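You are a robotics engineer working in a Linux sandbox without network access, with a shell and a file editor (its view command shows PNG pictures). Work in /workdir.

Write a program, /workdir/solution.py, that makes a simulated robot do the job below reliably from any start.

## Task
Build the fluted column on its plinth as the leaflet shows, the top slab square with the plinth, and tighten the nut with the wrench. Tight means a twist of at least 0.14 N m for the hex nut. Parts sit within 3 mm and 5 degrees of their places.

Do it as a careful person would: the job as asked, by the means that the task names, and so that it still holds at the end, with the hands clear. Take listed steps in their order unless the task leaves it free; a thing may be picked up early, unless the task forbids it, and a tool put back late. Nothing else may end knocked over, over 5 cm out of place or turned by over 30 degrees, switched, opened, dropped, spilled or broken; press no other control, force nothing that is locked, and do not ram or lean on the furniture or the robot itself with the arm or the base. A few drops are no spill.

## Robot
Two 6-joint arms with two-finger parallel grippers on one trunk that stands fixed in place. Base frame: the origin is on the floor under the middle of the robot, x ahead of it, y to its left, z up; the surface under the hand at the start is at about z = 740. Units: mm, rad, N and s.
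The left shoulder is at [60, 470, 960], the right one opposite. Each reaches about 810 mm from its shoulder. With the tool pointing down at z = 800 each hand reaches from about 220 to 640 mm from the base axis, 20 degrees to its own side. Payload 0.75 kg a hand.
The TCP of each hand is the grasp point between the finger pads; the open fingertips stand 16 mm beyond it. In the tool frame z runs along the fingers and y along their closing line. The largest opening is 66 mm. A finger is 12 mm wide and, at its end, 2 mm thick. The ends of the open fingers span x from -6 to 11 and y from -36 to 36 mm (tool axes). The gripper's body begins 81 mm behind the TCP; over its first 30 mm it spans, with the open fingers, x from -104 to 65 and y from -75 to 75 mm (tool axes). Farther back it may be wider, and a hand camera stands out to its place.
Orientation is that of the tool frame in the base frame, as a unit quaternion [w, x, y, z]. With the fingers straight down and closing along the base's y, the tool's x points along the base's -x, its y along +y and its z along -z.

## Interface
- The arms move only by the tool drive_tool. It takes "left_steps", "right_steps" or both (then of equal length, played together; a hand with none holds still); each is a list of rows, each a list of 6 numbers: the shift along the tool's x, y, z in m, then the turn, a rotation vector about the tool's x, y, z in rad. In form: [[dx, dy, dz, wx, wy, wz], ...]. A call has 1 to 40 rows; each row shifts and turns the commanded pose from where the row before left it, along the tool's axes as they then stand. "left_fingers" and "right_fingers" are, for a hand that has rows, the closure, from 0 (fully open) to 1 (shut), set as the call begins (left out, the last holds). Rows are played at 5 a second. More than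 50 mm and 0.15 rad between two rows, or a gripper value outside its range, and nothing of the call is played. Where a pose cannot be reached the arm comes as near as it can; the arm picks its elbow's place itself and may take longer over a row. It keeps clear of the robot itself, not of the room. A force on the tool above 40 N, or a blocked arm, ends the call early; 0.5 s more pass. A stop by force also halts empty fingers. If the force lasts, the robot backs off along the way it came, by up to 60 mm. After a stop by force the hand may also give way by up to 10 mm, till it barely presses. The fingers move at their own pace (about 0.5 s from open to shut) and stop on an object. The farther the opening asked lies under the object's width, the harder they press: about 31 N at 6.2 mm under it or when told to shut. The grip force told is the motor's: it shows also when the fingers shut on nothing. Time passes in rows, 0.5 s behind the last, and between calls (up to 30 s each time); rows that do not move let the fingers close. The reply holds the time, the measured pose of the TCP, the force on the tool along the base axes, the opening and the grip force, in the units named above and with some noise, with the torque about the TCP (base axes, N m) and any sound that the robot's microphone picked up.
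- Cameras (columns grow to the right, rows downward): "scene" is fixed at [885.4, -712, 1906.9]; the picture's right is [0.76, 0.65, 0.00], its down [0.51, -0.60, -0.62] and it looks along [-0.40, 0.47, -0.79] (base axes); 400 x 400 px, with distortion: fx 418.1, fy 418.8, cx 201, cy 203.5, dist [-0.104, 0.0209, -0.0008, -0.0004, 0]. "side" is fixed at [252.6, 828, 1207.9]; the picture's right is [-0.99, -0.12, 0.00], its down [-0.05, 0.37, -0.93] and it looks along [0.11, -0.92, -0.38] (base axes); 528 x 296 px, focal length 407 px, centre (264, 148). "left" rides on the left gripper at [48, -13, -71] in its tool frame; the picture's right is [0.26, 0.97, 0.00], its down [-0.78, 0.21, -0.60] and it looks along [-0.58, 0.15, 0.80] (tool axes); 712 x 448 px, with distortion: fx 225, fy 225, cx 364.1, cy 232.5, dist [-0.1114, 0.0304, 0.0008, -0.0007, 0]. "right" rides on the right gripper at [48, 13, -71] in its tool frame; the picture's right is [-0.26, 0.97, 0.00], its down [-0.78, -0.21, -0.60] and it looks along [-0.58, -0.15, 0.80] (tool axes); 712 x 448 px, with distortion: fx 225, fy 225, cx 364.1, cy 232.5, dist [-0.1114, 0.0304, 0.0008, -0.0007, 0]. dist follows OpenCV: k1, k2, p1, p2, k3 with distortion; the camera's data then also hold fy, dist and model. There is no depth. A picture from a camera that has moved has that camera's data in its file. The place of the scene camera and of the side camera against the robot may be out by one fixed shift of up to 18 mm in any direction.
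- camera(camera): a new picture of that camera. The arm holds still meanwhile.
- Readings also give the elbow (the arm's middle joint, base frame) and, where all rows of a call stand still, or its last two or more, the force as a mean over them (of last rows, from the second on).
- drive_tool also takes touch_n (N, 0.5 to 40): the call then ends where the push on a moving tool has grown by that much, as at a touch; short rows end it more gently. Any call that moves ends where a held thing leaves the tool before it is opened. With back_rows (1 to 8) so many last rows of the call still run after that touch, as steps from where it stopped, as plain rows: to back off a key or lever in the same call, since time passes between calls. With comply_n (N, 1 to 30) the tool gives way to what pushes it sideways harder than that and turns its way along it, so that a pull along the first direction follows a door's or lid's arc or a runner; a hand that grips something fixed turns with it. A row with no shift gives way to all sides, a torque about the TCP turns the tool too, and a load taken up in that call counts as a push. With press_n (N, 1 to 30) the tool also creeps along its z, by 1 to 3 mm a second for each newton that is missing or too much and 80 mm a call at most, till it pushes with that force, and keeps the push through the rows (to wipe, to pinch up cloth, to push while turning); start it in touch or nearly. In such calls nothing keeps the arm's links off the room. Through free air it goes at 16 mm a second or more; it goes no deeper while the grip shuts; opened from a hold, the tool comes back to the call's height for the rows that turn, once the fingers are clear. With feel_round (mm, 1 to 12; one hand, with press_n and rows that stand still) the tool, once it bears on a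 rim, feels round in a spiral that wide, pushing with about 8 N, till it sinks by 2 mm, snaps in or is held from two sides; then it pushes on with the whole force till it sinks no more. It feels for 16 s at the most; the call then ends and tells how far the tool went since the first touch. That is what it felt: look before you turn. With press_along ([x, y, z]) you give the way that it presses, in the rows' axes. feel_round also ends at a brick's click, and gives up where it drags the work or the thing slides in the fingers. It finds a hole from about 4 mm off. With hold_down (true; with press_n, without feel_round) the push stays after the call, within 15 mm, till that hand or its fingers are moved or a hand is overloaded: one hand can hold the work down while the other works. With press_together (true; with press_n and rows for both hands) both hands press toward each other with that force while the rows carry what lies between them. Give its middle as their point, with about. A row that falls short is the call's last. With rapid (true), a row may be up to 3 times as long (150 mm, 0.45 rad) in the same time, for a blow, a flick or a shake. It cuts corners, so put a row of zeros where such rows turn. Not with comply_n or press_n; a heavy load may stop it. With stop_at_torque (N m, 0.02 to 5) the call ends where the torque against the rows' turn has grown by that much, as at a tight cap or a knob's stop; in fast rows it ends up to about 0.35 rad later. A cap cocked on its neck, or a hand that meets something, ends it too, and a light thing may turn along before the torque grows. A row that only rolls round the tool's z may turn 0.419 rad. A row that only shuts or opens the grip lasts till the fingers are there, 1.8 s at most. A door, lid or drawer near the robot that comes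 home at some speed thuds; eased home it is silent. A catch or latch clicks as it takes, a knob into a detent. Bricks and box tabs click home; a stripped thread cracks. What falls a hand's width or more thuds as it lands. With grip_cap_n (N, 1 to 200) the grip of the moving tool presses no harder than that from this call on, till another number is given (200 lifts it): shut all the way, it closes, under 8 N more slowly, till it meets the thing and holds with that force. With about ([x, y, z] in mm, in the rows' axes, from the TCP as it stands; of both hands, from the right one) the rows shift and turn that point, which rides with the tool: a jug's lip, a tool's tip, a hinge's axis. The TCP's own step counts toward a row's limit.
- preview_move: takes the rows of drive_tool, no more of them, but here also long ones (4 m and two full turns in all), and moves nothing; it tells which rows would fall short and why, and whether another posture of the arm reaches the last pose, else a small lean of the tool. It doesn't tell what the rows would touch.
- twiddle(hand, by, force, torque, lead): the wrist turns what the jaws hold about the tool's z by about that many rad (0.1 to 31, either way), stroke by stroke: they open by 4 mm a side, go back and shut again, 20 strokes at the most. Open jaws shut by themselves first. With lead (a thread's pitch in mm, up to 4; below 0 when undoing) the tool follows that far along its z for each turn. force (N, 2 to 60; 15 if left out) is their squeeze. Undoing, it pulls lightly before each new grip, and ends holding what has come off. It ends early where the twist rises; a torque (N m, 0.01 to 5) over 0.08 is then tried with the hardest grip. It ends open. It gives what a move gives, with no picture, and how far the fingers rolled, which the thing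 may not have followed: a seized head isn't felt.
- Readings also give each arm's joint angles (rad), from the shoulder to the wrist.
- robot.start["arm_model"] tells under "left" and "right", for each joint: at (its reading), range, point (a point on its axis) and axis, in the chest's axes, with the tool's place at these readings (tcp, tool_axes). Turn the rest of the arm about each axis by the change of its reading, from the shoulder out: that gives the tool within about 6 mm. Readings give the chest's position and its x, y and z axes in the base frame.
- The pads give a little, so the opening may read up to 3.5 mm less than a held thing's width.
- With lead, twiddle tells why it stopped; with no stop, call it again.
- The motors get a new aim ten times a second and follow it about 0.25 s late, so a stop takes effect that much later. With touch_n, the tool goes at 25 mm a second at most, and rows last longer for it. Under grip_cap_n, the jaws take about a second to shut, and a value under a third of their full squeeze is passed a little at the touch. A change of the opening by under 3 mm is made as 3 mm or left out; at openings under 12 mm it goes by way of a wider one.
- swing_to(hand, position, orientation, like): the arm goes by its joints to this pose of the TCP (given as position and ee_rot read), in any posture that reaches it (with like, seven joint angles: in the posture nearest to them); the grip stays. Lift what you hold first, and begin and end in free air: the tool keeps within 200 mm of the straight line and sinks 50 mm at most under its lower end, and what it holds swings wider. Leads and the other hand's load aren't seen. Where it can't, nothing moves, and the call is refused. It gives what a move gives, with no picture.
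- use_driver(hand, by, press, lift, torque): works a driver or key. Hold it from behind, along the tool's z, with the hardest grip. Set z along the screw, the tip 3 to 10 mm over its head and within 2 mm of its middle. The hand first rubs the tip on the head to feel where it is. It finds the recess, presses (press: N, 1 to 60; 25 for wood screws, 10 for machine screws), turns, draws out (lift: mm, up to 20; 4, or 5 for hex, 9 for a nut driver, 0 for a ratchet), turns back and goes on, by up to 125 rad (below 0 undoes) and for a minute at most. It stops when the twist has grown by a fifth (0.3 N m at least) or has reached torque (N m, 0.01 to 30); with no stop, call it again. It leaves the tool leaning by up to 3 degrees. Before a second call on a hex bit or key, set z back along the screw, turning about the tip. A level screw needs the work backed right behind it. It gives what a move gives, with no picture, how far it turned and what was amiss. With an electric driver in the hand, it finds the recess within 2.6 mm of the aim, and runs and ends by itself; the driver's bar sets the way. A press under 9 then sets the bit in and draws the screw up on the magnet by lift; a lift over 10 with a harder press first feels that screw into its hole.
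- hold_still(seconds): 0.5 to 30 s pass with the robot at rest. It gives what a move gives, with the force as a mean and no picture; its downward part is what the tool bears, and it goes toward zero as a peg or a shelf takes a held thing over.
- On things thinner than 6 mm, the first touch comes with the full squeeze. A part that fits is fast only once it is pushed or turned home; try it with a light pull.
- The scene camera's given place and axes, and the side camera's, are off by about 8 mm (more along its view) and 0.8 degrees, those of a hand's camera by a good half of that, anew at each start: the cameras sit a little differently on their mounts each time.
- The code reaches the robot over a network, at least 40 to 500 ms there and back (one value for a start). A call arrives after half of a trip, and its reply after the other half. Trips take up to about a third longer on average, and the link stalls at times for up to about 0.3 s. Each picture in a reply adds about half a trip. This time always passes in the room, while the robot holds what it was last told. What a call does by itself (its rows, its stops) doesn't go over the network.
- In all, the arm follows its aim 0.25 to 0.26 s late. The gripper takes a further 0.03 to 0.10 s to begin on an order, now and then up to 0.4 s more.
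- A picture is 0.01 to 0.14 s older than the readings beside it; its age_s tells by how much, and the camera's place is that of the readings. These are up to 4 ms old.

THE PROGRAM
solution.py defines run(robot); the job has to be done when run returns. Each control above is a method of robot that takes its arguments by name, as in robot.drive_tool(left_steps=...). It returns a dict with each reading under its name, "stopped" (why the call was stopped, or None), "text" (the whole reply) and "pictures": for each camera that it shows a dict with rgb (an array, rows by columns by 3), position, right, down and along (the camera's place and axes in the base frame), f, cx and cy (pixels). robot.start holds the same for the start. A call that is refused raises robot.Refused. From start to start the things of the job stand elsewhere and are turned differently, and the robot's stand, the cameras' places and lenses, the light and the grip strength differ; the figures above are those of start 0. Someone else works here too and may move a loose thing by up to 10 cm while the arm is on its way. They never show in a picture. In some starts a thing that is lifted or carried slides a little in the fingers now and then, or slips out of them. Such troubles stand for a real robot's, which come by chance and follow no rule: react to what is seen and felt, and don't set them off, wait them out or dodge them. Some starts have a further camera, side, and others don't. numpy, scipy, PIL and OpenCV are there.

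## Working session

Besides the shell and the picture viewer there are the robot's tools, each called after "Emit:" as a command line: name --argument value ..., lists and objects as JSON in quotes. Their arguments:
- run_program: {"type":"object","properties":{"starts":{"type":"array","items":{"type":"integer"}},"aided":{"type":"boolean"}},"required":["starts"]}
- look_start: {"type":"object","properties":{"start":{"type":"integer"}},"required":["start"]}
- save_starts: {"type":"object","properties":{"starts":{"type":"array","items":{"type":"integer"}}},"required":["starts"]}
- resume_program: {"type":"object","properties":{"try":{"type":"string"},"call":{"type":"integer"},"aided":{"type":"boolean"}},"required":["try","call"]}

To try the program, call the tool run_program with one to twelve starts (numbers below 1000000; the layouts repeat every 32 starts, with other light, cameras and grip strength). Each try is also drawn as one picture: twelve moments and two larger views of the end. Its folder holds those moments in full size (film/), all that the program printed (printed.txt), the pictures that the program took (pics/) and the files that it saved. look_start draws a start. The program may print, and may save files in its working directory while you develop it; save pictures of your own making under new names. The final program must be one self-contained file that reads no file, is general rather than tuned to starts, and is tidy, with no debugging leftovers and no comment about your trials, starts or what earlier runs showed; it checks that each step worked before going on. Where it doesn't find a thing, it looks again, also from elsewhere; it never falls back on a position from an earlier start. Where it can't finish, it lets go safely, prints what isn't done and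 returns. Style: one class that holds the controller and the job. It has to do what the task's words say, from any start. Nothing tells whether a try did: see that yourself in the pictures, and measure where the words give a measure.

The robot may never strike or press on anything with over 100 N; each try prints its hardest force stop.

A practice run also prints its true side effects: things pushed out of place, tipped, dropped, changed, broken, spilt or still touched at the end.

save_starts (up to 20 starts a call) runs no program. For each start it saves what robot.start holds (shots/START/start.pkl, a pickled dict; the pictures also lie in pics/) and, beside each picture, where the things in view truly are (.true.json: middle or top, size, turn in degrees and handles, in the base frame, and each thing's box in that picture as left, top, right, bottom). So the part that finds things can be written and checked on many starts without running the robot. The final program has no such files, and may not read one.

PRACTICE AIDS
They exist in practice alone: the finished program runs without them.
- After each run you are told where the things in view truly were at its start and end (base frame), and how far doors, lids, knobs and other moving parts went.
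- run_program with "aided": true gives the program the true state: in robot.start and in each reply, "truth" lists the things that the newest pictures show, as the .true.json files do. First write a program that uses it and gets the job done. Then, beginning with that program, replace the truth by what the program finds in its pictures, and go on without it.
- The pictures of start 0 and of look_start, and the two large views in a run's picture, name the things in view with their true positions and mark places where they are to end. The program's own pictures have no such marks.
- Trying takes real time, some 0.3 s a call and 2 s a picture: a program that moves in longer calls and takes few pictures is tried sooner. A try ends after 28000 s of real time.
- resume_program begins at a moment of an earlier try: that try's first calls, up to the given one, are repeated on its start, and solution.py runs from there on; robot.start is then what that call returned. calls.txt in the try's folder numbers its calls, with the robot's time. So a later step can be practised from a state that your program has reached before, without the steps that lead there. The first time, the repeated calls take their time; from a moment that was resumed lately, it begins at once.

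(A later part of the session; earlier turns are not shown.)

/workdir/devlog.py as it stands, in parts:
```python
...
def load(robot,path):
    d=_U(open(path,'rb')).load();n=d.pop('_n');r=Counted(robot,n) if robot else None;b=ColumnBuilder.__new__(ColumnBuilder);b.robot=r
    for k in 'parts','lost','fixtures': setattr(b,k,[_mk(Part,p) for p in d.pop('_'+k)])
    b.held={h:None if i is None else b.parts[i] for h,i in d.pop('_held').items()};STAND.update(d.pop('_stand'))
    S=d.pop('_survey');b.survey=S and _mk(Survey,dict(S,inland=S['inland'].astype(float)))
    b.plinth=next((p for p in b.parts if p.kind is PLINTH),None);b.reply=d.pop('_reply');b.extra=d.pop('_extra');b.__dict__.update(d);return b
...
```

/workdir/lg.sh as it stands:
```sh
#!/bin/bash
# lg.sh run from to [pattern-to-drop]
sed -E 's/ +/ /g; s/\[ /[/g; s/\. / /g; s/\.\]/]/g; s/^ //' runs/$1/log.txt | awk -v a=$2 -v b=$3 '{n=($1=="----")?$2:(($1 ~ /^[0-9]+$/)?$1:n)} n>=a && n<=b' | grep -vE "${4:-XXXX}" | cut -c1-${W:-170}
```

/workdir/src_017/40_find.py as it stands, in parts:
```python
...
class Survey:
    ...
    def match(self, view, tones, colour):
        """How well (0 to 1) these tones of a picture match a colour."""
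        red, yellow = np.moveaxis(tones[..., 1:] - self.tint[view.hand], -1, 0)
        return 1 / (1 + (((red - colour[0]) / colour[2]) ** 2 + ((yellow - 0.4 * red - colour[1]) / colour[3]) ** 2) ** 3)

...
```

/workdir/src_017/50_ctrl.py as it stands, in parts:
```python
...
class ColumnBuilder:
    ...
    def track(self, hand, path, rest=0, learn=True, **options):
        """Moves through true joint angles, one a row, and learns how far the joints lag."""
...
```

```bash
cd /workdir && echo == 167; W=200 ./lg.sh 017_start167 312 409 "XXXX"; echo == 184; W=200 ./lg.sh 017_start184 535 621
```

```text
== 167
312 519s let_go off [-0.9 -0.6 -0 -0.1 0.2 -0.2] TRUE [0 -36 109] r36.0 az-90 yaw -90.0 tilt 0
---- 312 519s cpu 35 next: ['fit the neck ring']
320 537s check neck ring score 0.68 n183 moved [0.5 0.3 0.7 -0 0 0.2]
322 539s check neck ring score 0.64 n374 moved [0 0 0.2 -0 0 0 ]
325 544s take neck ring right w10.0 lean -20 cost 3.4 width 8.8 at [292 -386 739]
329 552s gauge score 0.59 n175 doubt [0.2 0.1 0.2] moved [-0.4 1.4 0.3 -0.2 1.3 -1.4] local [-0 -0.9 2.2]
333 558s gauge score 0.48 n297 doubt [0.2 0.1 0.2] moved [-1.3 -0.3 -1.9 1.2 1 -0.4] local [-0.3 -0.9 2.1]
333 558s watch dist 203 elev 32 az-own -135
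335 562s guide z193.8 calls 2 off [-0.6 -0 -0.9 -0.2 -0.1 -0.1] F[-4 -4 -1]
!! call 336 drive_tool stopped in row 29 (right hand): the held thing left the tool; the commanded pose is now the measured one []
Looking again, because the right arm was stopped: stopped in row 29 (right hand): the held thing left the tool; the commanded pose is now the measured one.
---- 336 568s cpu 36 next: ['fit the neck ring'] (in doubt)
344 587s free_hand right
345 588s free_hand left
still_there stave score 0.36 n284 likeness 0.83
still_there stave score 0.37 n336 likeness 0.90
still_there stave score 0.39 n315 likeness 0.88
still_there stave score 0.37 n314 likeness 0.89
still_there stave score 0.32 n302 likeness 0.82
still_there stave score 0.43 n368 likeness 0.82
still_there stave score 0.54 n277 likeness 0.84
still_there stave score 0.40 n294 likeness 0.83
still_there neck ring score 0.23 n694 likeness 0.34
still_there neck ring score 0.00 n3 likeness 0.26
still_there neck ring score -0.09 n100 likeness 0.30
409 695s take_stock 20 views fitted 10 missing ['neck ring'] | top sl[477, -464, 745] flared[472, -208, 745] spanne[233, 38, 758] strap[486, -174, 756]/ nut[284, -57, 755]/
Looking again, because no neck ring is to be seen.
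---- 409 695s cpu 45 next: ['fit the neck ring'] (in doubt)
== 184
535 879s let_go off [1.1 0.5 0.2 0.7 -0.5 -0.7] TRUE [24 -26 109] r35.4 az-47 yaw -44.0 tilt 0
---- 535 879s cpu 50 next: ['fit the neck ring']
541 892s check neck ring score 0.65 n171 moved [-0.1 0.1 -0.5 0 0 0.5]
543 894s check neck ring score 0.65 n337 moved [0 -0.1 -0.1 0 0 0.5]
549 904s take neck ring left w10.0 lean -40 cost 4.6 width 8.0 at [381 -133 738]
!! call 551 drive_tool stopped in row 12 (left hand): the held thing left the tool; the commanded pose is now the measured one []
~~ call 551 heard thud
Looking again, because the left arm was stopped: stopped in row 12 (left hand): the held thing left the tool; the commanded pose is now the measured one.
---- 551 907s cpu 50 next: ['fit the neck ring'] (in doubt)
556 916s free_hand left
557 916s free_hand right
still_there stave score 0.53 n301 likeness 0.96
still_there stave score 0.57 n314 likeness 0.92
still_there stave score 0.45 n226 likeness 0.96
still_there stave score 0.53 n307 likeness 0.94
still_there stave score 0.50 n252 likeness 0.95
still_there stave score 0.46 n296 likeness 0.95
still_there stave score 0.59 n330 likeness 0.91
still_there stave score 0.61 n289 likeness 0.94
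still_there neck ring score -0.00 n0 likeness 0.19
621 1026s take_stock 20 views fitted 10 missing ['neck ring'] | flared[511, 31, 747] top sl[555, -134, 745] spanne[281, 289, 760] strap[447, 110, 741] nut[343, 222, 747]
Looking again, because no neck ring is to be seen.
---- 621 1026s cpu 59 next: ['fit the neck ring'] (in doubt)
```

View /workdir/runs/017_start167/film.png

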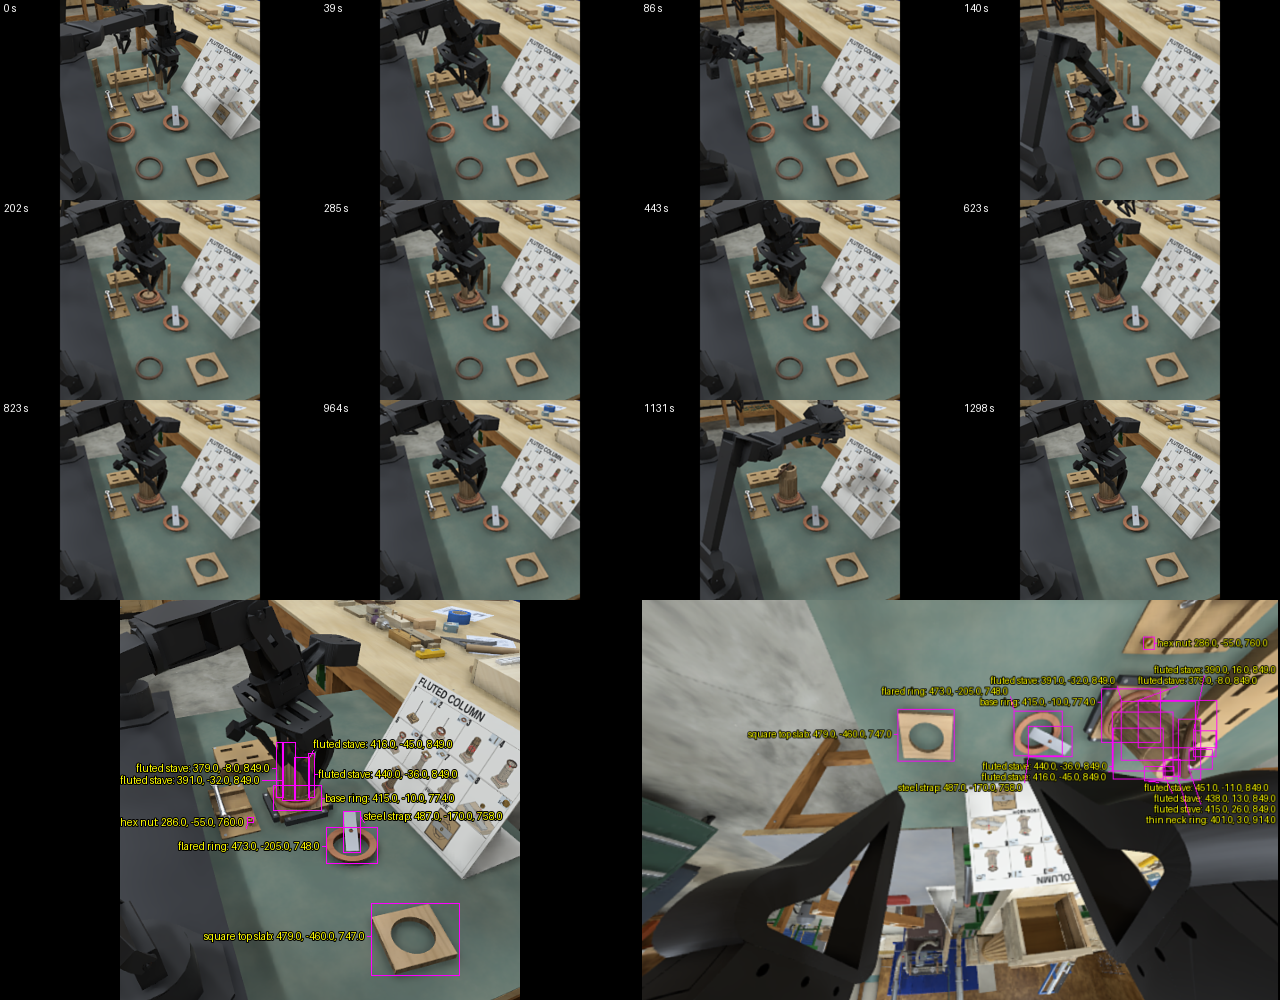

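```bash
cd /workdir && cat src/30_parts.py src/15_hand.py; for f in runs/01[567]_*/log.txt; do grep -A3 -E "take +neck ring" $f | grep -E "take|gauge|left the tool" | head -2 | sed -E 's/ +/ /g' | cut -c1-110 | tr '\n' '|' | sed "s#^#${f:5:12} #"; echo; done | sed -E 's/doubt \[[^]]*\]//; s/ at \[[^]]*\]//; s/take neck ring//'
```

```text
# ---------------------------------------------------------------- the parts

@functools.lru_cache(maxsize=None)
def hand_mesh(width):
    return make_mesh(*[loft(finger_sections(width, side)) for side in (-1, 1)], block(-24, 24, -75, 75, -110, -75),
                     block(-35, 35, -35, 35, -220, -110))


def placed(part, pose):
    return apply(pose, part[0]), part[1]


def bulge(reach, radius):
    return [(reach - radius * (1 - np.cos(a)), radius * (1 + np.sin(a))) for a in np.linspace(-np.pi / 2, np.pi / 2, 9)]


STAVE_LENGTH, COLLAR, STAVE_HALF = 162.0, 125.3, 6.3
SHAFT_OUTLINE = np.array([(0, 11.4), (0, -11.4), (9.7, -15.6), (11.3, -10.6), (12.3, -5.3), (12.6, 0), (12.3, 5.3),
                          (11.3, 10.6), (9.7, 15.6)]) - [STAVE_HALF, 0]
TENON_OUTLINE = np.array([(0, 11.4), (0, -11.4), (7, -14.4), (8.45, -9.8), (9.35, -4.9), (9.65, 0), (9.35, 4.9),
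                          (8.45, 9.8), (7, 14.4)]) - [STAVE_HALF, 0]
# Level axes of a stave that lies on its front or its back, and how far below its middle the fingertips go then.
LYING = [(rot_y(np.pi / 2), 4.0), (rot_y(-np.pi / 2), 5.4)]
PLINTH_TOP, STEP_TOP, BOSS_TOP, ROD_TOP, SLOT_RADIUS = 24.0, 28.0, 47.0, 210.0, 35.3
TENON_TOP, COLLAR_TOP = STEP_TOP + STAVE_LENGTH, STEP_TOP + COLLAR
NUT_HEIGHT, NUT_HALF, PITCH, HEAD_HEIGHT = 6.5, 6.5, 1.25, 5.8
HANDLE = rot_z(deg(166.2)) @ shift(y=2.9)
ROUND = 16
BOARD_TOP, RAIL_TOP, PEG_TOP, RAILS, PEG = 5.0, 17.0, 18.5, (-20, 60), shift(25, -75)


def spanner_mesh():
    """The origin is where the nut sits in the open jaw, whose mouth faces along x."""
    outer = [(8.8, 7.5), (7.2, 10.5), (2.9, 13.1), (-3.3, 13.9), (-9.5, 12.2), (-15, 5.8), (-16.5, -3), (-12.5, -10.8),
             (-6.3, -14.8), (0.4, -14.7), (5.8, -11.9), (9.4, -7.6)]
    inner = [(9, 6.6), (6, 6.6), (2, 6.6), (-2, 6.6), (-4.8, 6.6), (-7.9, 2.8), (-7.9, -2.8), (-5.2, -6.6), (-3, -6.6),
             (1, -6.6), (6, -6.6), (9.4, -6.6)]
    head = loft([[(*i, 0), (*i, HEAD_HEIGHT), (*o, HEAD_HEIGHT), (*o, 0)] for i, o in zip(inner, outer)])
    handle = loft([[(x, -w, 2.2), (x, w, 2.2), (x, w, 4.6), (x, -w, 4.6)] for x, w in ((15, 9), (33, 6.9), (142, 5.6))])
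    eye = turned([(6.7, 1), (10.2, 1), (10.2, 7.4), (6.7, 7.4)], count=20)
    return make_mesh(head, placed(handle, HANDLE), placed(eye, HANDLE @ shift(151.8)))


def plinth_mesh():
    corner = 1 / np.cos(np.pi / 8)
    boss = turned([(28.4 * corner, STEP_TOP), (28.4 * corner, 42), (26.2 * corner, BOSS_TOP - 0.3)], False, 8, np.pi / 8)
    rod = turned([(3.7, BOSS_TOP), (3.7, 192.9), (4, 193), (4, ROD_TOP - 1), (3, ROD_TOP)], False, 16)
    strips = [placed(block(60.5, 74.7, -52, 52, 1, 15.2), rot_z(k * np.pi / 2)) for k in range(4)]
    return make_mesh(block(-60.2, 60.2, -60.2, 60.2, 1, PLINTH_TOP), turned([(41.2, PLINTH_TOP), (41.2, STEP_TOP)], False),
                     boss, rod, *strips)


def grasps(point, closing, width, steepest, cost=0.0, beyond=0.0, lowest=None, on=shift()):
    """Holds with the fingertips at this point, the tool leaning about the closing line.

    Their lower corner goes no deeper than the level lowest, which is the point's unless given.  All is in the axes of on."""
    holds = []
    for lean, flip in itertools.product(deg(np.arange(-steepest, steepest + 1, 10)), (-1, 1)):
        steep, rise = min(abs(lean), 1.4), max(TIP_HALF * abs(np.sin(lean)) - (0 if lowest is None else point[2] - lowest), 0)
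        tip = frame(point, -UP, np.multiply(closing, flip)) @ shift(z=-rise) @ rot_y(lean) @ shift(z=beyond * abs(np.sin(lean)))
        holds.append(Record(tool=on @ tip @ shift(*-TIP), width=width, lean=lean, cost=cost + 0.6 * steep ** 2 + 0.8 * np.clip(lean - 0.3, 0, 1.1)))
    return holds


def tug(width, lowest_tip, steepest, on, skew=0.0):
    """Holds for dragging a lying part.  Fingers that come askew open wider, and swing the part into line as they close."""
    opening = (width + 2 * TIP_HALF * abs(np.sin(skew))) / np.cos(skew)
    return Record(swing=on @ rot_z(skew) @ inv(on), lift=2.0,
                  grasps=grasps((0, 0, lowest_tip), (0, 1, 0), opening, steepest, 3 * abs(skew), on=on @ rot_z(skew)))


def press(top):
    """Holds for dragging a lying part by pressing the fingertips on it, just under this pose."""
    return Record(swing=shift(), lift=-4.0,
                  grasps=[hold for yaw in deg(np.arange(0, 180, 30)) for hold in grasps((0, 0, 1.5), (0, 1, 0), 6.0, 50, 4.0, on=top @ rot_z(yaw))])


def ring_kind(name, mesh, inner, outer, height, level, lowest, rounding=None, turns=ROUND):
    rim = circle((inner + outer) / 2, 20)
    balls = np.c_[at_height(rim, height / 2), np.full(20, np.hypot(outer - inner, height) / 2)]
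    body = solid(shift(z=height / 2), (outer, outer, height / 2), outer if rounding is None else rounding, outer - inner)
    holds = [hold for rise, cost in ((0, 0), (3.5, 4))
             for hold in grasps(((inner + outer) / 2, 0, level + rise), (1, 0, 0), outer - inner, 50, cost, lowest=lowest + rise)]
    return Record(name=name, mesh=mesh, solids=[body], balls=balls, height=height, turns=turns, inner=inner, outer=outer, grasps=holds)


def stave_grasps():
    """By the tenon's faces; by its edges, also askew; and by the shaft's edges from the front or the back."""
    holds = grasps((-1.5, 0, 152), (1, 0, 0), 9.6, 70) + grasps((0.7, 0, 152), (0, 1, 0), 28.8, 130, cost=2.5, beyond=3.5)
    for skew in deg([-20, 20]):
        askew = grasps((0, 0, 0), (0, 1, 0), 27.0, 80, cost=4.5, beyond=8.0, on=shift(0.7, 0, 152) @ rot_z(skew))
        holds += [hold for hold in askew if abs(hold.lean) > 0.8]
    for (lying, depth), (along, cost) in itertools.product(LYING, ((81, 2.0), (22, 3.5))):
        holds += grasps((0, 0, -depth), (0, 1, 0), 31.2, 40, cost, on=shift(z=along) @ lying)
    return holds


# turns: in how many ways a part can lie turned about its z and look the same.
BASE_RING = ring_kind("base ring", make_mesh(turned([(42.3, 0), *bulge(57.8, 7.7), (49.2, 15.5), (49.2, 19.6), (42.3, 19.6)])),
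                      42.3, 57.8, 20.0, 4.0, 2.0)
NECK_RING = ring_kind("neck ring", make_mesh(turned([(39.4, 0), *bulge(49.4, 4.7), (39.4, 9.4)])), 39.4, 49.4, 10.0, 2.5, 1.8)
FLARED_RING = ring_kind("flared ring", make_mesh(turned([(39.3, 0), (45.5, 0), (55, 13.5), (55, 15.8), (39.3, 15.8)])),
                        39.3, 55.0, 16.0, 9.0, 7.0)
SLAB = ring_kind("top slab", make_mesh(pierced(circle(57.2 * np.sqrt(2), 4, -np.pi / 4), 39.3, 14, 12)),
                 39.3, 57.2, 14.0, 6.0, 5.0, rounding=0.0, turns=4)
SLAB.balls = np.vstack([SLAB.balls, np.c_[circle(66, 4, np.pi / 4), [7] * 4, [16] * 4]])
SLAB_TOP = COLLAR_TOP + NECK_RING.height + FLARED_RING.height + SLAB.height
STAVE = Record(
    name="stave", height=STAVE_LENGTH, turns=1,
    mesh=make_mesh(loft([at_height(SHAFT_OUTLINE, 0), at_height(SHAFT_OUTLINE, COLLAR),
                         at_height(TENON_OUTLINE, COLLAR + 0.2), at_height(TENON_OUTLINE, STAVE_LENGTH)])),
    solids=[solid(shift(z=COLLAR / 2), (STAVE_HALF, 14.8, COLLAR / 2), 3), solid(shift(-1.5, 0, 143.6), (4.8, 12.8, 18.4), 1)],
    balls=np.array([(0, y, z, 9) for y in (-7, 7) for z in np.linspace(8, 154, 8)], float),
    grasps=stave_grasps(),
    tugs=[tug(31.2, -depth, 60, shift(z=along) @ lying, skew) for lying, depth in LYING for along in (15, 62, 110) for skew in deg([0, -40, 40])]
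    + [press(shift(z=along) @ lying @ shift(z=STAVE_HALF)) for lying, depth in LYING for along in (30, 78, 115)])
STRAP_TOP = SLAB_TOP + 5
STRAP = Record(
    name="strap", height=5.0, turns=2, mesh=make_mesh(pierced([(52, -14), (52, 14), (-52, 14), (-52, -14)], 4.3, 4.8, 4)),
    solids=[solid(shift(z=2.5), (52, 14, 2.5))],
    balls=np.array([(x, y, 2.5, 7.5) for x in np.linspace(-45, 45, 6) for y in (-7, 7)]),
    grasps=[hold for x in (0, -14, 14) for hold in grasps((x, 0, 0.6), (0, 1, 0), 28.0, 50, abs(x) / 7)],
    tugs=[tug(28.0, 0.6, 50, shift(x)) for x in (36, 47)]
    + [tug(28.0, 0.6, 50, shift(x), skew) for x in (0, 15, 30) for skew in deg([-50, -35, 35, 50])]
    + [press(shift(x, 0, 4.8)) for x in (0, 30)])
NUT = Record(
    name="nut", height=NUT_HEIGHT, turns=6, solids=[solid(shift(z=3.2), (7, 7, 3.2), 7)], balls=np.array([(0, 0, 3.2, 7.0)]),
    mesh=make_mesh(pierced(circle(NUT_HALF / np.cos(np.pi / 6), 6, -np.pi / 6), 4, NUT_HEIGHT - 0.2, 4)),
    grasps=grasps((0, 0, 1.0), (1, 0, 0), 2 * NUT_HALF, 50),
    tugs=[Record(swing=shift(), lift=2.0, grasps=grasps((x, 0, 2.0), (0, 1, 0), 15.0, 80, x, lowest=0)) for x in (0, 2.5)])
SPANNER = Record(
    name="spanner", height=HEAD_HEIGHT, turns=1, mesh=spanner_mesh(),
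    solids=[solid(shift(-3.5, 0, 3), (13.5, 14.5, 3), 13), solid(HANDLE @ shift(88, 0, 3.5), (74, 7, 3))],
    balls=np.c_[apply(HANDLE, [(x, 0, 3.5) for x in np.linspace(0, 152, 9)]), [15, 10, 8, 8, 8, 8, 8, 8, 11]],
    grasps=[hold for x, cost in ((75, 0.5), (92, 0)) for hold in grasps(apply(HANDLE, (x, 0, 0.3)), HANDLE[:3, 1], 12.5, 50, cost)])
PLINTH = Record(
    name="plinth", turns=4, height=PLINTH_TOP, mesh=plinth_mesh(),
    solids=[solid(shift(z=7.5), (75, 52, 7.5)), solid(shift(z=7.5), (52, 75, 7.5)), solid(shift(z=12), (60, 60, PLINTH_TOP - 12)),
            solid(shift(z=BOSS_TOP / 2), (27.8, 27.8, BOSS_TOP / 2), 22), solid(shift(z=ROD_TOP / 2), (4, 4, ROD_TOP / 2), 4)])
ROD_TIP = make_mesh(turned([(4, SLAB_TOP - 8), (4, ROD_TOP - 1), (3, ROD_TOP)], False, 16))
BOARD = Record(
    name="tool board", turns=1, height=BOARD_TOP,
    mesh=make_mesh(block(-45, 45, -100, 100, 1, BOARD_TOP), *[block(-42.5, 42.5, y - 5, y + 5, BOARD_TOP, RAIL_TOP) for y in RAILS],
                   placed(turned([(4.7, BOARD_TOP), (4.7, PEG_TOP), (2.2, PEG_TOP), (2.2, 23)], False, 12), PEG)),
    solids=[solid(shift(), (45, 100, BOARD_TOP)), solid(PEG, (4.7, 4.7, PEG_TOP), 4.7), solid(PEG, (2.2, 2.2, 23), 2.2),
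            *[solid(shift(y=y), (42.5, 5, RAIL_TOP)) for y in RAILS]])
RACK = Record(name="rack", turns=2, height=30.0, mesh=make_mesh(block(-125, 125, -60, 60, 1, 30)), solids=[solid(shift(), (126, 61, 30))])
LEAFLET = Record(
    name="leaflet", turns=2, height=0.0,
    mesh=make_mesh(loft([at_height([(-x, -210), (x, -210), (x, 210), (-x, 210)], z) for x, z in ((96, 1), (1, 265))])),
    solids=[solid(shift(side * (53 - half), 0, 132) @ rot_y(-side * 0.345) @ shift(z=length - 143), (half, 214, length))
            for side in (-1, 1) for half, length in ((7, 143), (30, 95))])
SHAFT, CAPITAL = solid(shift(z=TENON_TOP / 2), (43, 43, TENON_TOP / 2), 43), solid(shift(z=SLAB_TOP - 12), (58, 58, 18))
LEAFLET_ORDER = [PLINTH, BASE_RING, STAVE, NECK_RING, FLARED_RING, SLAB, STRAP, NUT]
TOP_RINGS = LEAFLET_ORDER[3:6]
# Tightening drags the top of the column round a little, so slab and strap are laid this far ahead.
DRAG = deg(2.5)
# A part's place on the plinth, and how far off it may seem when it is seated: along x, y and z (mm), tilt and turn (degrees).
SEATS = {BASE_RING.name: (shift(z=PLINTH_TOP), [2.2, 2.2, 1.3, 1.05, 12]),
         STAVE.name: (shift(SLOT_RADIUS, 0, STEP_TOP), [3, 5.5, 8, 2.5, 8]),
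         NECK_RING.name: (shift(z=COLLAR_TOP), [3, 3, 3, 3.5, 12]),
         FLARED_RING.name: (shift(z=COLLAR_TOP + NECK_RING.height), [3, 3, 3, 3.5, 12]),
         SLAB.name: (shift(z=SLAB_TOP - SLAB.height) @ rot_z(DRAG), [3, 3, 3, 3, 4.5]),
         STRAP.name: (shift(z=SLAB_TOP) @ rot_z(np.pi / 2 + DRAG), [3.5, 3.5, 4, 4, 3]),
         NUT.name: (shift(z=ROD_TOP - 4.7), [2.5, 2.5, 3, 12, 31])}
TABLE_TOP, ROBOT_STAND = solid(shift(450, 0, -50), (900, 1100, 50)), solid(shift(-50, 0, 801), (228, 620, 31))
UNSEEN = Record(solids=[solid(shift(450, 0, 850), (900, 1100, 110)), solid(shift(800, 0, 850), (230, 1100, 165))])


# ---------------------------------------------------------------- the gripper's shape

OPEN = 66.0
TIP = np.array([3.3, 0.0, 16.0])
TIP_HALF = 5.8
# Sections of a finger: z, least and greatest x, inner and outer y beyond half the opening.
FINGER = np.array([(-75, -24, 24, 7.5, 27), (-55, -27, 29, 7.5, 27), (-45, -24, 29, 6.3, 25), (-33, -20.5, 21, 5, 22),
                   (16, -2.5, 9.1, 0.2, 1.6)])


def finger_sections(width, side):
    sections = []
    for z, x0, x1, inner, outer in FINGER:
        y0, y1 = sorted((side * (width / 2 + inner), side * (width / 2 + outer)))
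        sections.append([(x0, y0, z), (x1, y0, z), (x1, y1, z), (x0, y1, z)])
    return sections


def finger_balls():
    balls = []
    for z, count in (15, 3), (10, 3), (2, 3), (-7, 3), (-19, 3), (-35, 3), (-58, 3):
        x0, x1, inner, outer = (np.interp(z, FINGER[:, 0], column) for column in FINGER.T[1:])
        radius = (outer - inner) * 0.58
        balls += [(x, (inner + outer) / 2, z, radius) for x in np.linspace(x0 + 0.8 * radius, x1 - 0.8 * radius, count)]
    return np.array(balls)


FINGER_BALLS = finger_balls()
BODY_BALLS = np.array([(x, y, -93, 22) for x in (-11, 11) for y in (-60, -30, 0, 30, 60)]
                      + [(0, y, -128, 38) for y in (-20, 20)] + [(0, 0, -165, 40), (50, -13, -78, 15),
                                                                 (-48, 0, -122, 30), (-82, 0, -118, 34)], float)


def hand_balls(hand, width):
    """Balls (x, y, z and radius, in tool axes) that cover the gripper at this opening."""
    finger = FINGER_BALLS + [0, width / 2, 0, 0]
    return np.vstack([finger, finger * [1, -1, 1, 1], BODY_BALLS * [1, SIDE[hand], 1, 1]])
015_start101  316 478s  right w10.0 lean -20 cost 3.1 width 7.8| 320 485s gauge score 0.54 n274  moved [-0.2 1.2 -0.2 0.2 1.4 -1. ] local [-0.5 -0.5 1.2]|

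015_start104  450 634s  right w10.0 lean -40 cost 3.8 width 7.6| 454 641s gauge score 0.61 n231  moved [-1.4 -0.7 -0.2 0.3 1.3 1.1] local [-0.6 -0.3 0.8]|
015_start109  471 710s  right w10.0 lean -30 cost 3.7 width 8.8| 475 718s gauge score 0.47 n319  moved [-0.6 -5.5 4.5 -7.3 11. 6.4] local [-0. -2.3 1.2]|


015_start116  491 915s  right w10.0 lean -20 cost 3.1 width 8.7| 495 923s gauge score 0.70 n200  moved [-1.3 0.3 -0.8 1. 3.2 -1. ] local [-2. -1.3 3.3]|
015_start124  313 520s  right w10.0 lean -30 cost 3.7 width 8.8| 317 527s gauge score 0.51 n280  moved [-1.4 -2.4 0.7 0.4 2.9 -0.5] local [-1.2 -0.8 1.8]|


015_start98/  439 869s  right w10.0 lean -20 cost 3.3 width 8.2| 443 877s gauge score 0.52 n191  moved [-0.8 0.3 8.8 4.7 10.6 0. ] local [ 0. -1.3 1.3]|

016_start132  441 838s  right w10.0 lean -30 cost 4.1 width 8.1| 445 847s gauge score 0.50 n194  moved [-0.5 -0.1 -2. 4.6 1.8 -0.9] local [-1.4 -0.5 -0.5]|
016_start135  305 494s  right w10.0 lean -20 cost 3.3 width 7.5| 309 502s gauge score 0.65 n200  moved [-0.5 -0.5 0.1 -1.3 1.5 -0. ] local [ 0. -0.7 0.8]|
016_start137  361 613s  right w10.0 lean -40 cost 3.9 width 9.9| !! call 363 drive_tool stopped in row 1 (right hand): the held thing left the tool; the commanded pose is now|
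016_start138  429 888s  right w10.0 lean -40 cost 3.9 width 8.2| 433 896s gauge score 0.57 n240  moved [-0.7 -0.3 1.8 0.6 4. 0.5] local [-0.8 -1.2 1.8]|
016_start139  860 1763s  right w10.0 lean -30 cost 3.9 width 9.0| 864 1770s gauge score 0.47 n157  moved [-0.3 1. 1.4 -0. 2.1 -1.1] local [0.1 1.4 0.4]|
016_start140  295 563s  right w10.0 lean -40 cost 4.1 width 8.2| 299 572s gauge score 0.57 n267  moved [-1.5 -0.9 1.9 -0.1 4.8 -1.1] local [-1.9 1.2 0.8]|
016_start143  315 489s  right w10.0 lean -30 cost 3.4 width 8.9| 319 496s gauge score 0.56 n223  moved [-1.4 1. 1.6 0.6 5.5 0.6] local [-0. 0.5 0.8]|
016_start144  297 547s  right w10.0 lean -40 cost 3.8 width 8.1| 301 555s gauge score 0.57 n250  moved [-0.7 -1.8 2.8 0.7 5. -0. ] local [ 0.1 -0.4 0.6]|
016_start149  373 665s  right w10.0 lean -40 cost 4.0 width 7.9| 377 672s gauge score 0.57 n254  moved [-1.7 -0.8 0.8 1.4 3. 2. ] local [-0.6 -0.6 1.9]|
016_start150  374 606s  right w10.0 lean -40 cost 4.1 width 7.5| 378 613s gauge score 0.57 n158  moved [-1.5 2.9 0.6 -0.6 2.2 -2.7] local [ 0.4 -1.8 2.1]|
016_start155  376 624s  right w10.0 lean -20 cost 3.3 width 9.0| 380 631s gauge score 0.63 n159  moved [ 0. -0.6 0.5 -0.1 1.5 0.5] local [-0.4 -1.4 1.1]|

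017_start161  398 697s  left w10.0 lean -40 cost 5.6 width 9.0| 402 706s gauge score 0.57 n153  moved [-1.9 -0.5 2.6 0.3 3.8 2. ] local [ 1. -0.1 0.5]|

017_start167  325 544s  right w10.0 lean -20 cost 3.4 width 8.8| 329 552s gauge score 0.59 n175  moved [-0.4 1.4 0.3 -0.2 1.3 -1.4] local [-0. -0.9 2.2]|
017_start169  373 650s  right w10.0 lean -40 cost 4.0 width 8.4| 377 657s gauge score 0.62 n232  moved [-1.2 -0.7 4.3 2.1 7.9 3.6] local [-0.2 -0.4 1. ]|
017_start171  638 1146s  right w10.0 lean -30 cost 3.9 width 7.6| 642 1154s gauge score 0.61 n174  moved [-1. -0.3 0.1 -0.3 2.5 -1. ] local [-0.5 -0.7 0.5]|
017_start172  313 499s  right w10.0 lean -40 cost 4.6 width 8.0| 317 507s gauge score 0.58 n160  moved [-0.7 1.6 1.2 -0.1 2.4 -1.7] local [-1.3 -0.4 0.9]|
017_start176  470 677s  right w10.0 lean -40 cost 4.0 width 7.6| 474 684s gauge score 0.56 n279  moved [-0.1 -0.4 0.8 0.3 1.3 0.5] local [-0.4 -0.4 0.4]|
017_start179  448 744s  right w10.0 lean -30 cost 3.9 width 8.4| 452 751s gauge score 0.61 n152  moved [-0.8 1.3 -6.2 4.6 -2.7 -3.1] local [-1.2 -1.3 1.5]|
017_start182  528 845s  right w10.0 lean -40 cost 4.5 width 8.6| 532 852s gauge score 0.58 n157  moved [-0.7 0.5 1.3 -0.1 1.9 -0.5] local [-0.3 0.4 2.2]|
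017_start184  549 904s  left w10.0 lean -40 cost 4.6 width 8.0| !! call 551 drive_tool stopped in row 12 (left hand): the held thing left the tool; the commanded pose is now|
017_start187  326 489s  right w10.0 lean -20 cost 3.3 width 8.6| 330 497s gauge score 0.64 n177  moved [-1.4 0.3 -1.5 -0.4 2. -2. ] local [-0.7 0.1 0.5]|
017_start189  397 668s  right w10.0 lean -40 cost 4.4 width 8.8| 401 676s gauge score 0.65 n170  moved [-0.5 2. 1.2 -0. 1.6 -2. ] local [-1.3 -1.6 3.1]|
```

```bash
cd /workdir && cat > t110.py <<'E'
import glob,re,pickle,numpy as np
for d in sorted(glob.glob('runs/01[567]_*')):
    L=open(d+'/log.txt').read().splitlines();T={t['n']:t for t in pickle.load(open(d+'/track.pkl','rb'))}
    last=None;out=[]
    for i,l in enumerate(L):
        m=re.match(r'\s*(\d+)\s+\d+s (take|let_go|plan_strokes)\s+(.*)',l)
        if m:
            last=(m[2],int(m[1]),re.sub(r' at .*','',m[3])) if m[2]!='let_go' else ('let',int(m[1]),'')
        m=re.search(r'!! call (\d+) .*row (\d+).*left the tool',l)
        if m and last and last[0]!='plan_strokes':
            out.append('   call %s row %s +%d %s %s'%(m[1],m[2],int(m[1])-last[1],last[2] or last[0],'THUD' if 'thud' in L[i+1] else ''))
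    if out: print(d[5:]);print('\n'.join(out))
E
python3 t110.py
```

```text
015_start101
   call 341 row 5 +2 flared ring right w15.7 lean -20 cost 2.6 width 14.0 
   call 470 row 5 +11 let 
   call 553 row 5 +2 strap right w28.0 lean -10 cost 3.2 width 27.7 
015_start102
   call 509 row 12 +2 stave left w28.8 lean -80 cost 12.0 width 27.8 
015_start96
   call 467 row 15 +2 stave left w28.8 lean -40 cost 8.7 width 27.8 THUD
015_start98
   call 522 row 5 +2 strap right w28.0 lean -20 cost 3.0 width 27.5 
016_start137
   call 363 row 1 +2 neck ring right w10.0 lean -40 cost 3.9 width 9.9 
   call 1149 row 19 +41 spanner left w12.5 lean -10 cost 4.4 width 12.2 
016_start139
   call 163 row 1 +14 stave left w31.2 lean -20 cost 7.5 width 29.8 THUD
   call 572 row 3 +11 let 
   call 653 row 3 +92 let 
   call 889 row 7 +2 flared ring right w15.7 lean -40 cost 3.3 width 14.9 
016_start144
   call 366 row 2 +45 neck ring left w10.0 lean 40 cost 5.1 width 8.7 
016_start157
   call 223 row 5 +9 let 
017_start164
   call 543 row 5 +94 let 
017_start167
   call 336 row 29 +11 neck ring right w10.0 lean -20 cost 3.4 width 8.8 
017_start171
   call 83 row 26 +2 stave right w28.8 lean -30 cost 6.5 width 27.7 
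   call 1209 row 6 +61 spanner left w12.5 lean -10 cost 4.8 width 12.3 
017_start182
   call 404 row 5 +13 let 
017_start184
   call 551 row 12 +2 neck ring left w10.0 lean -40 cost 4.6 width 8.0 THUD
```

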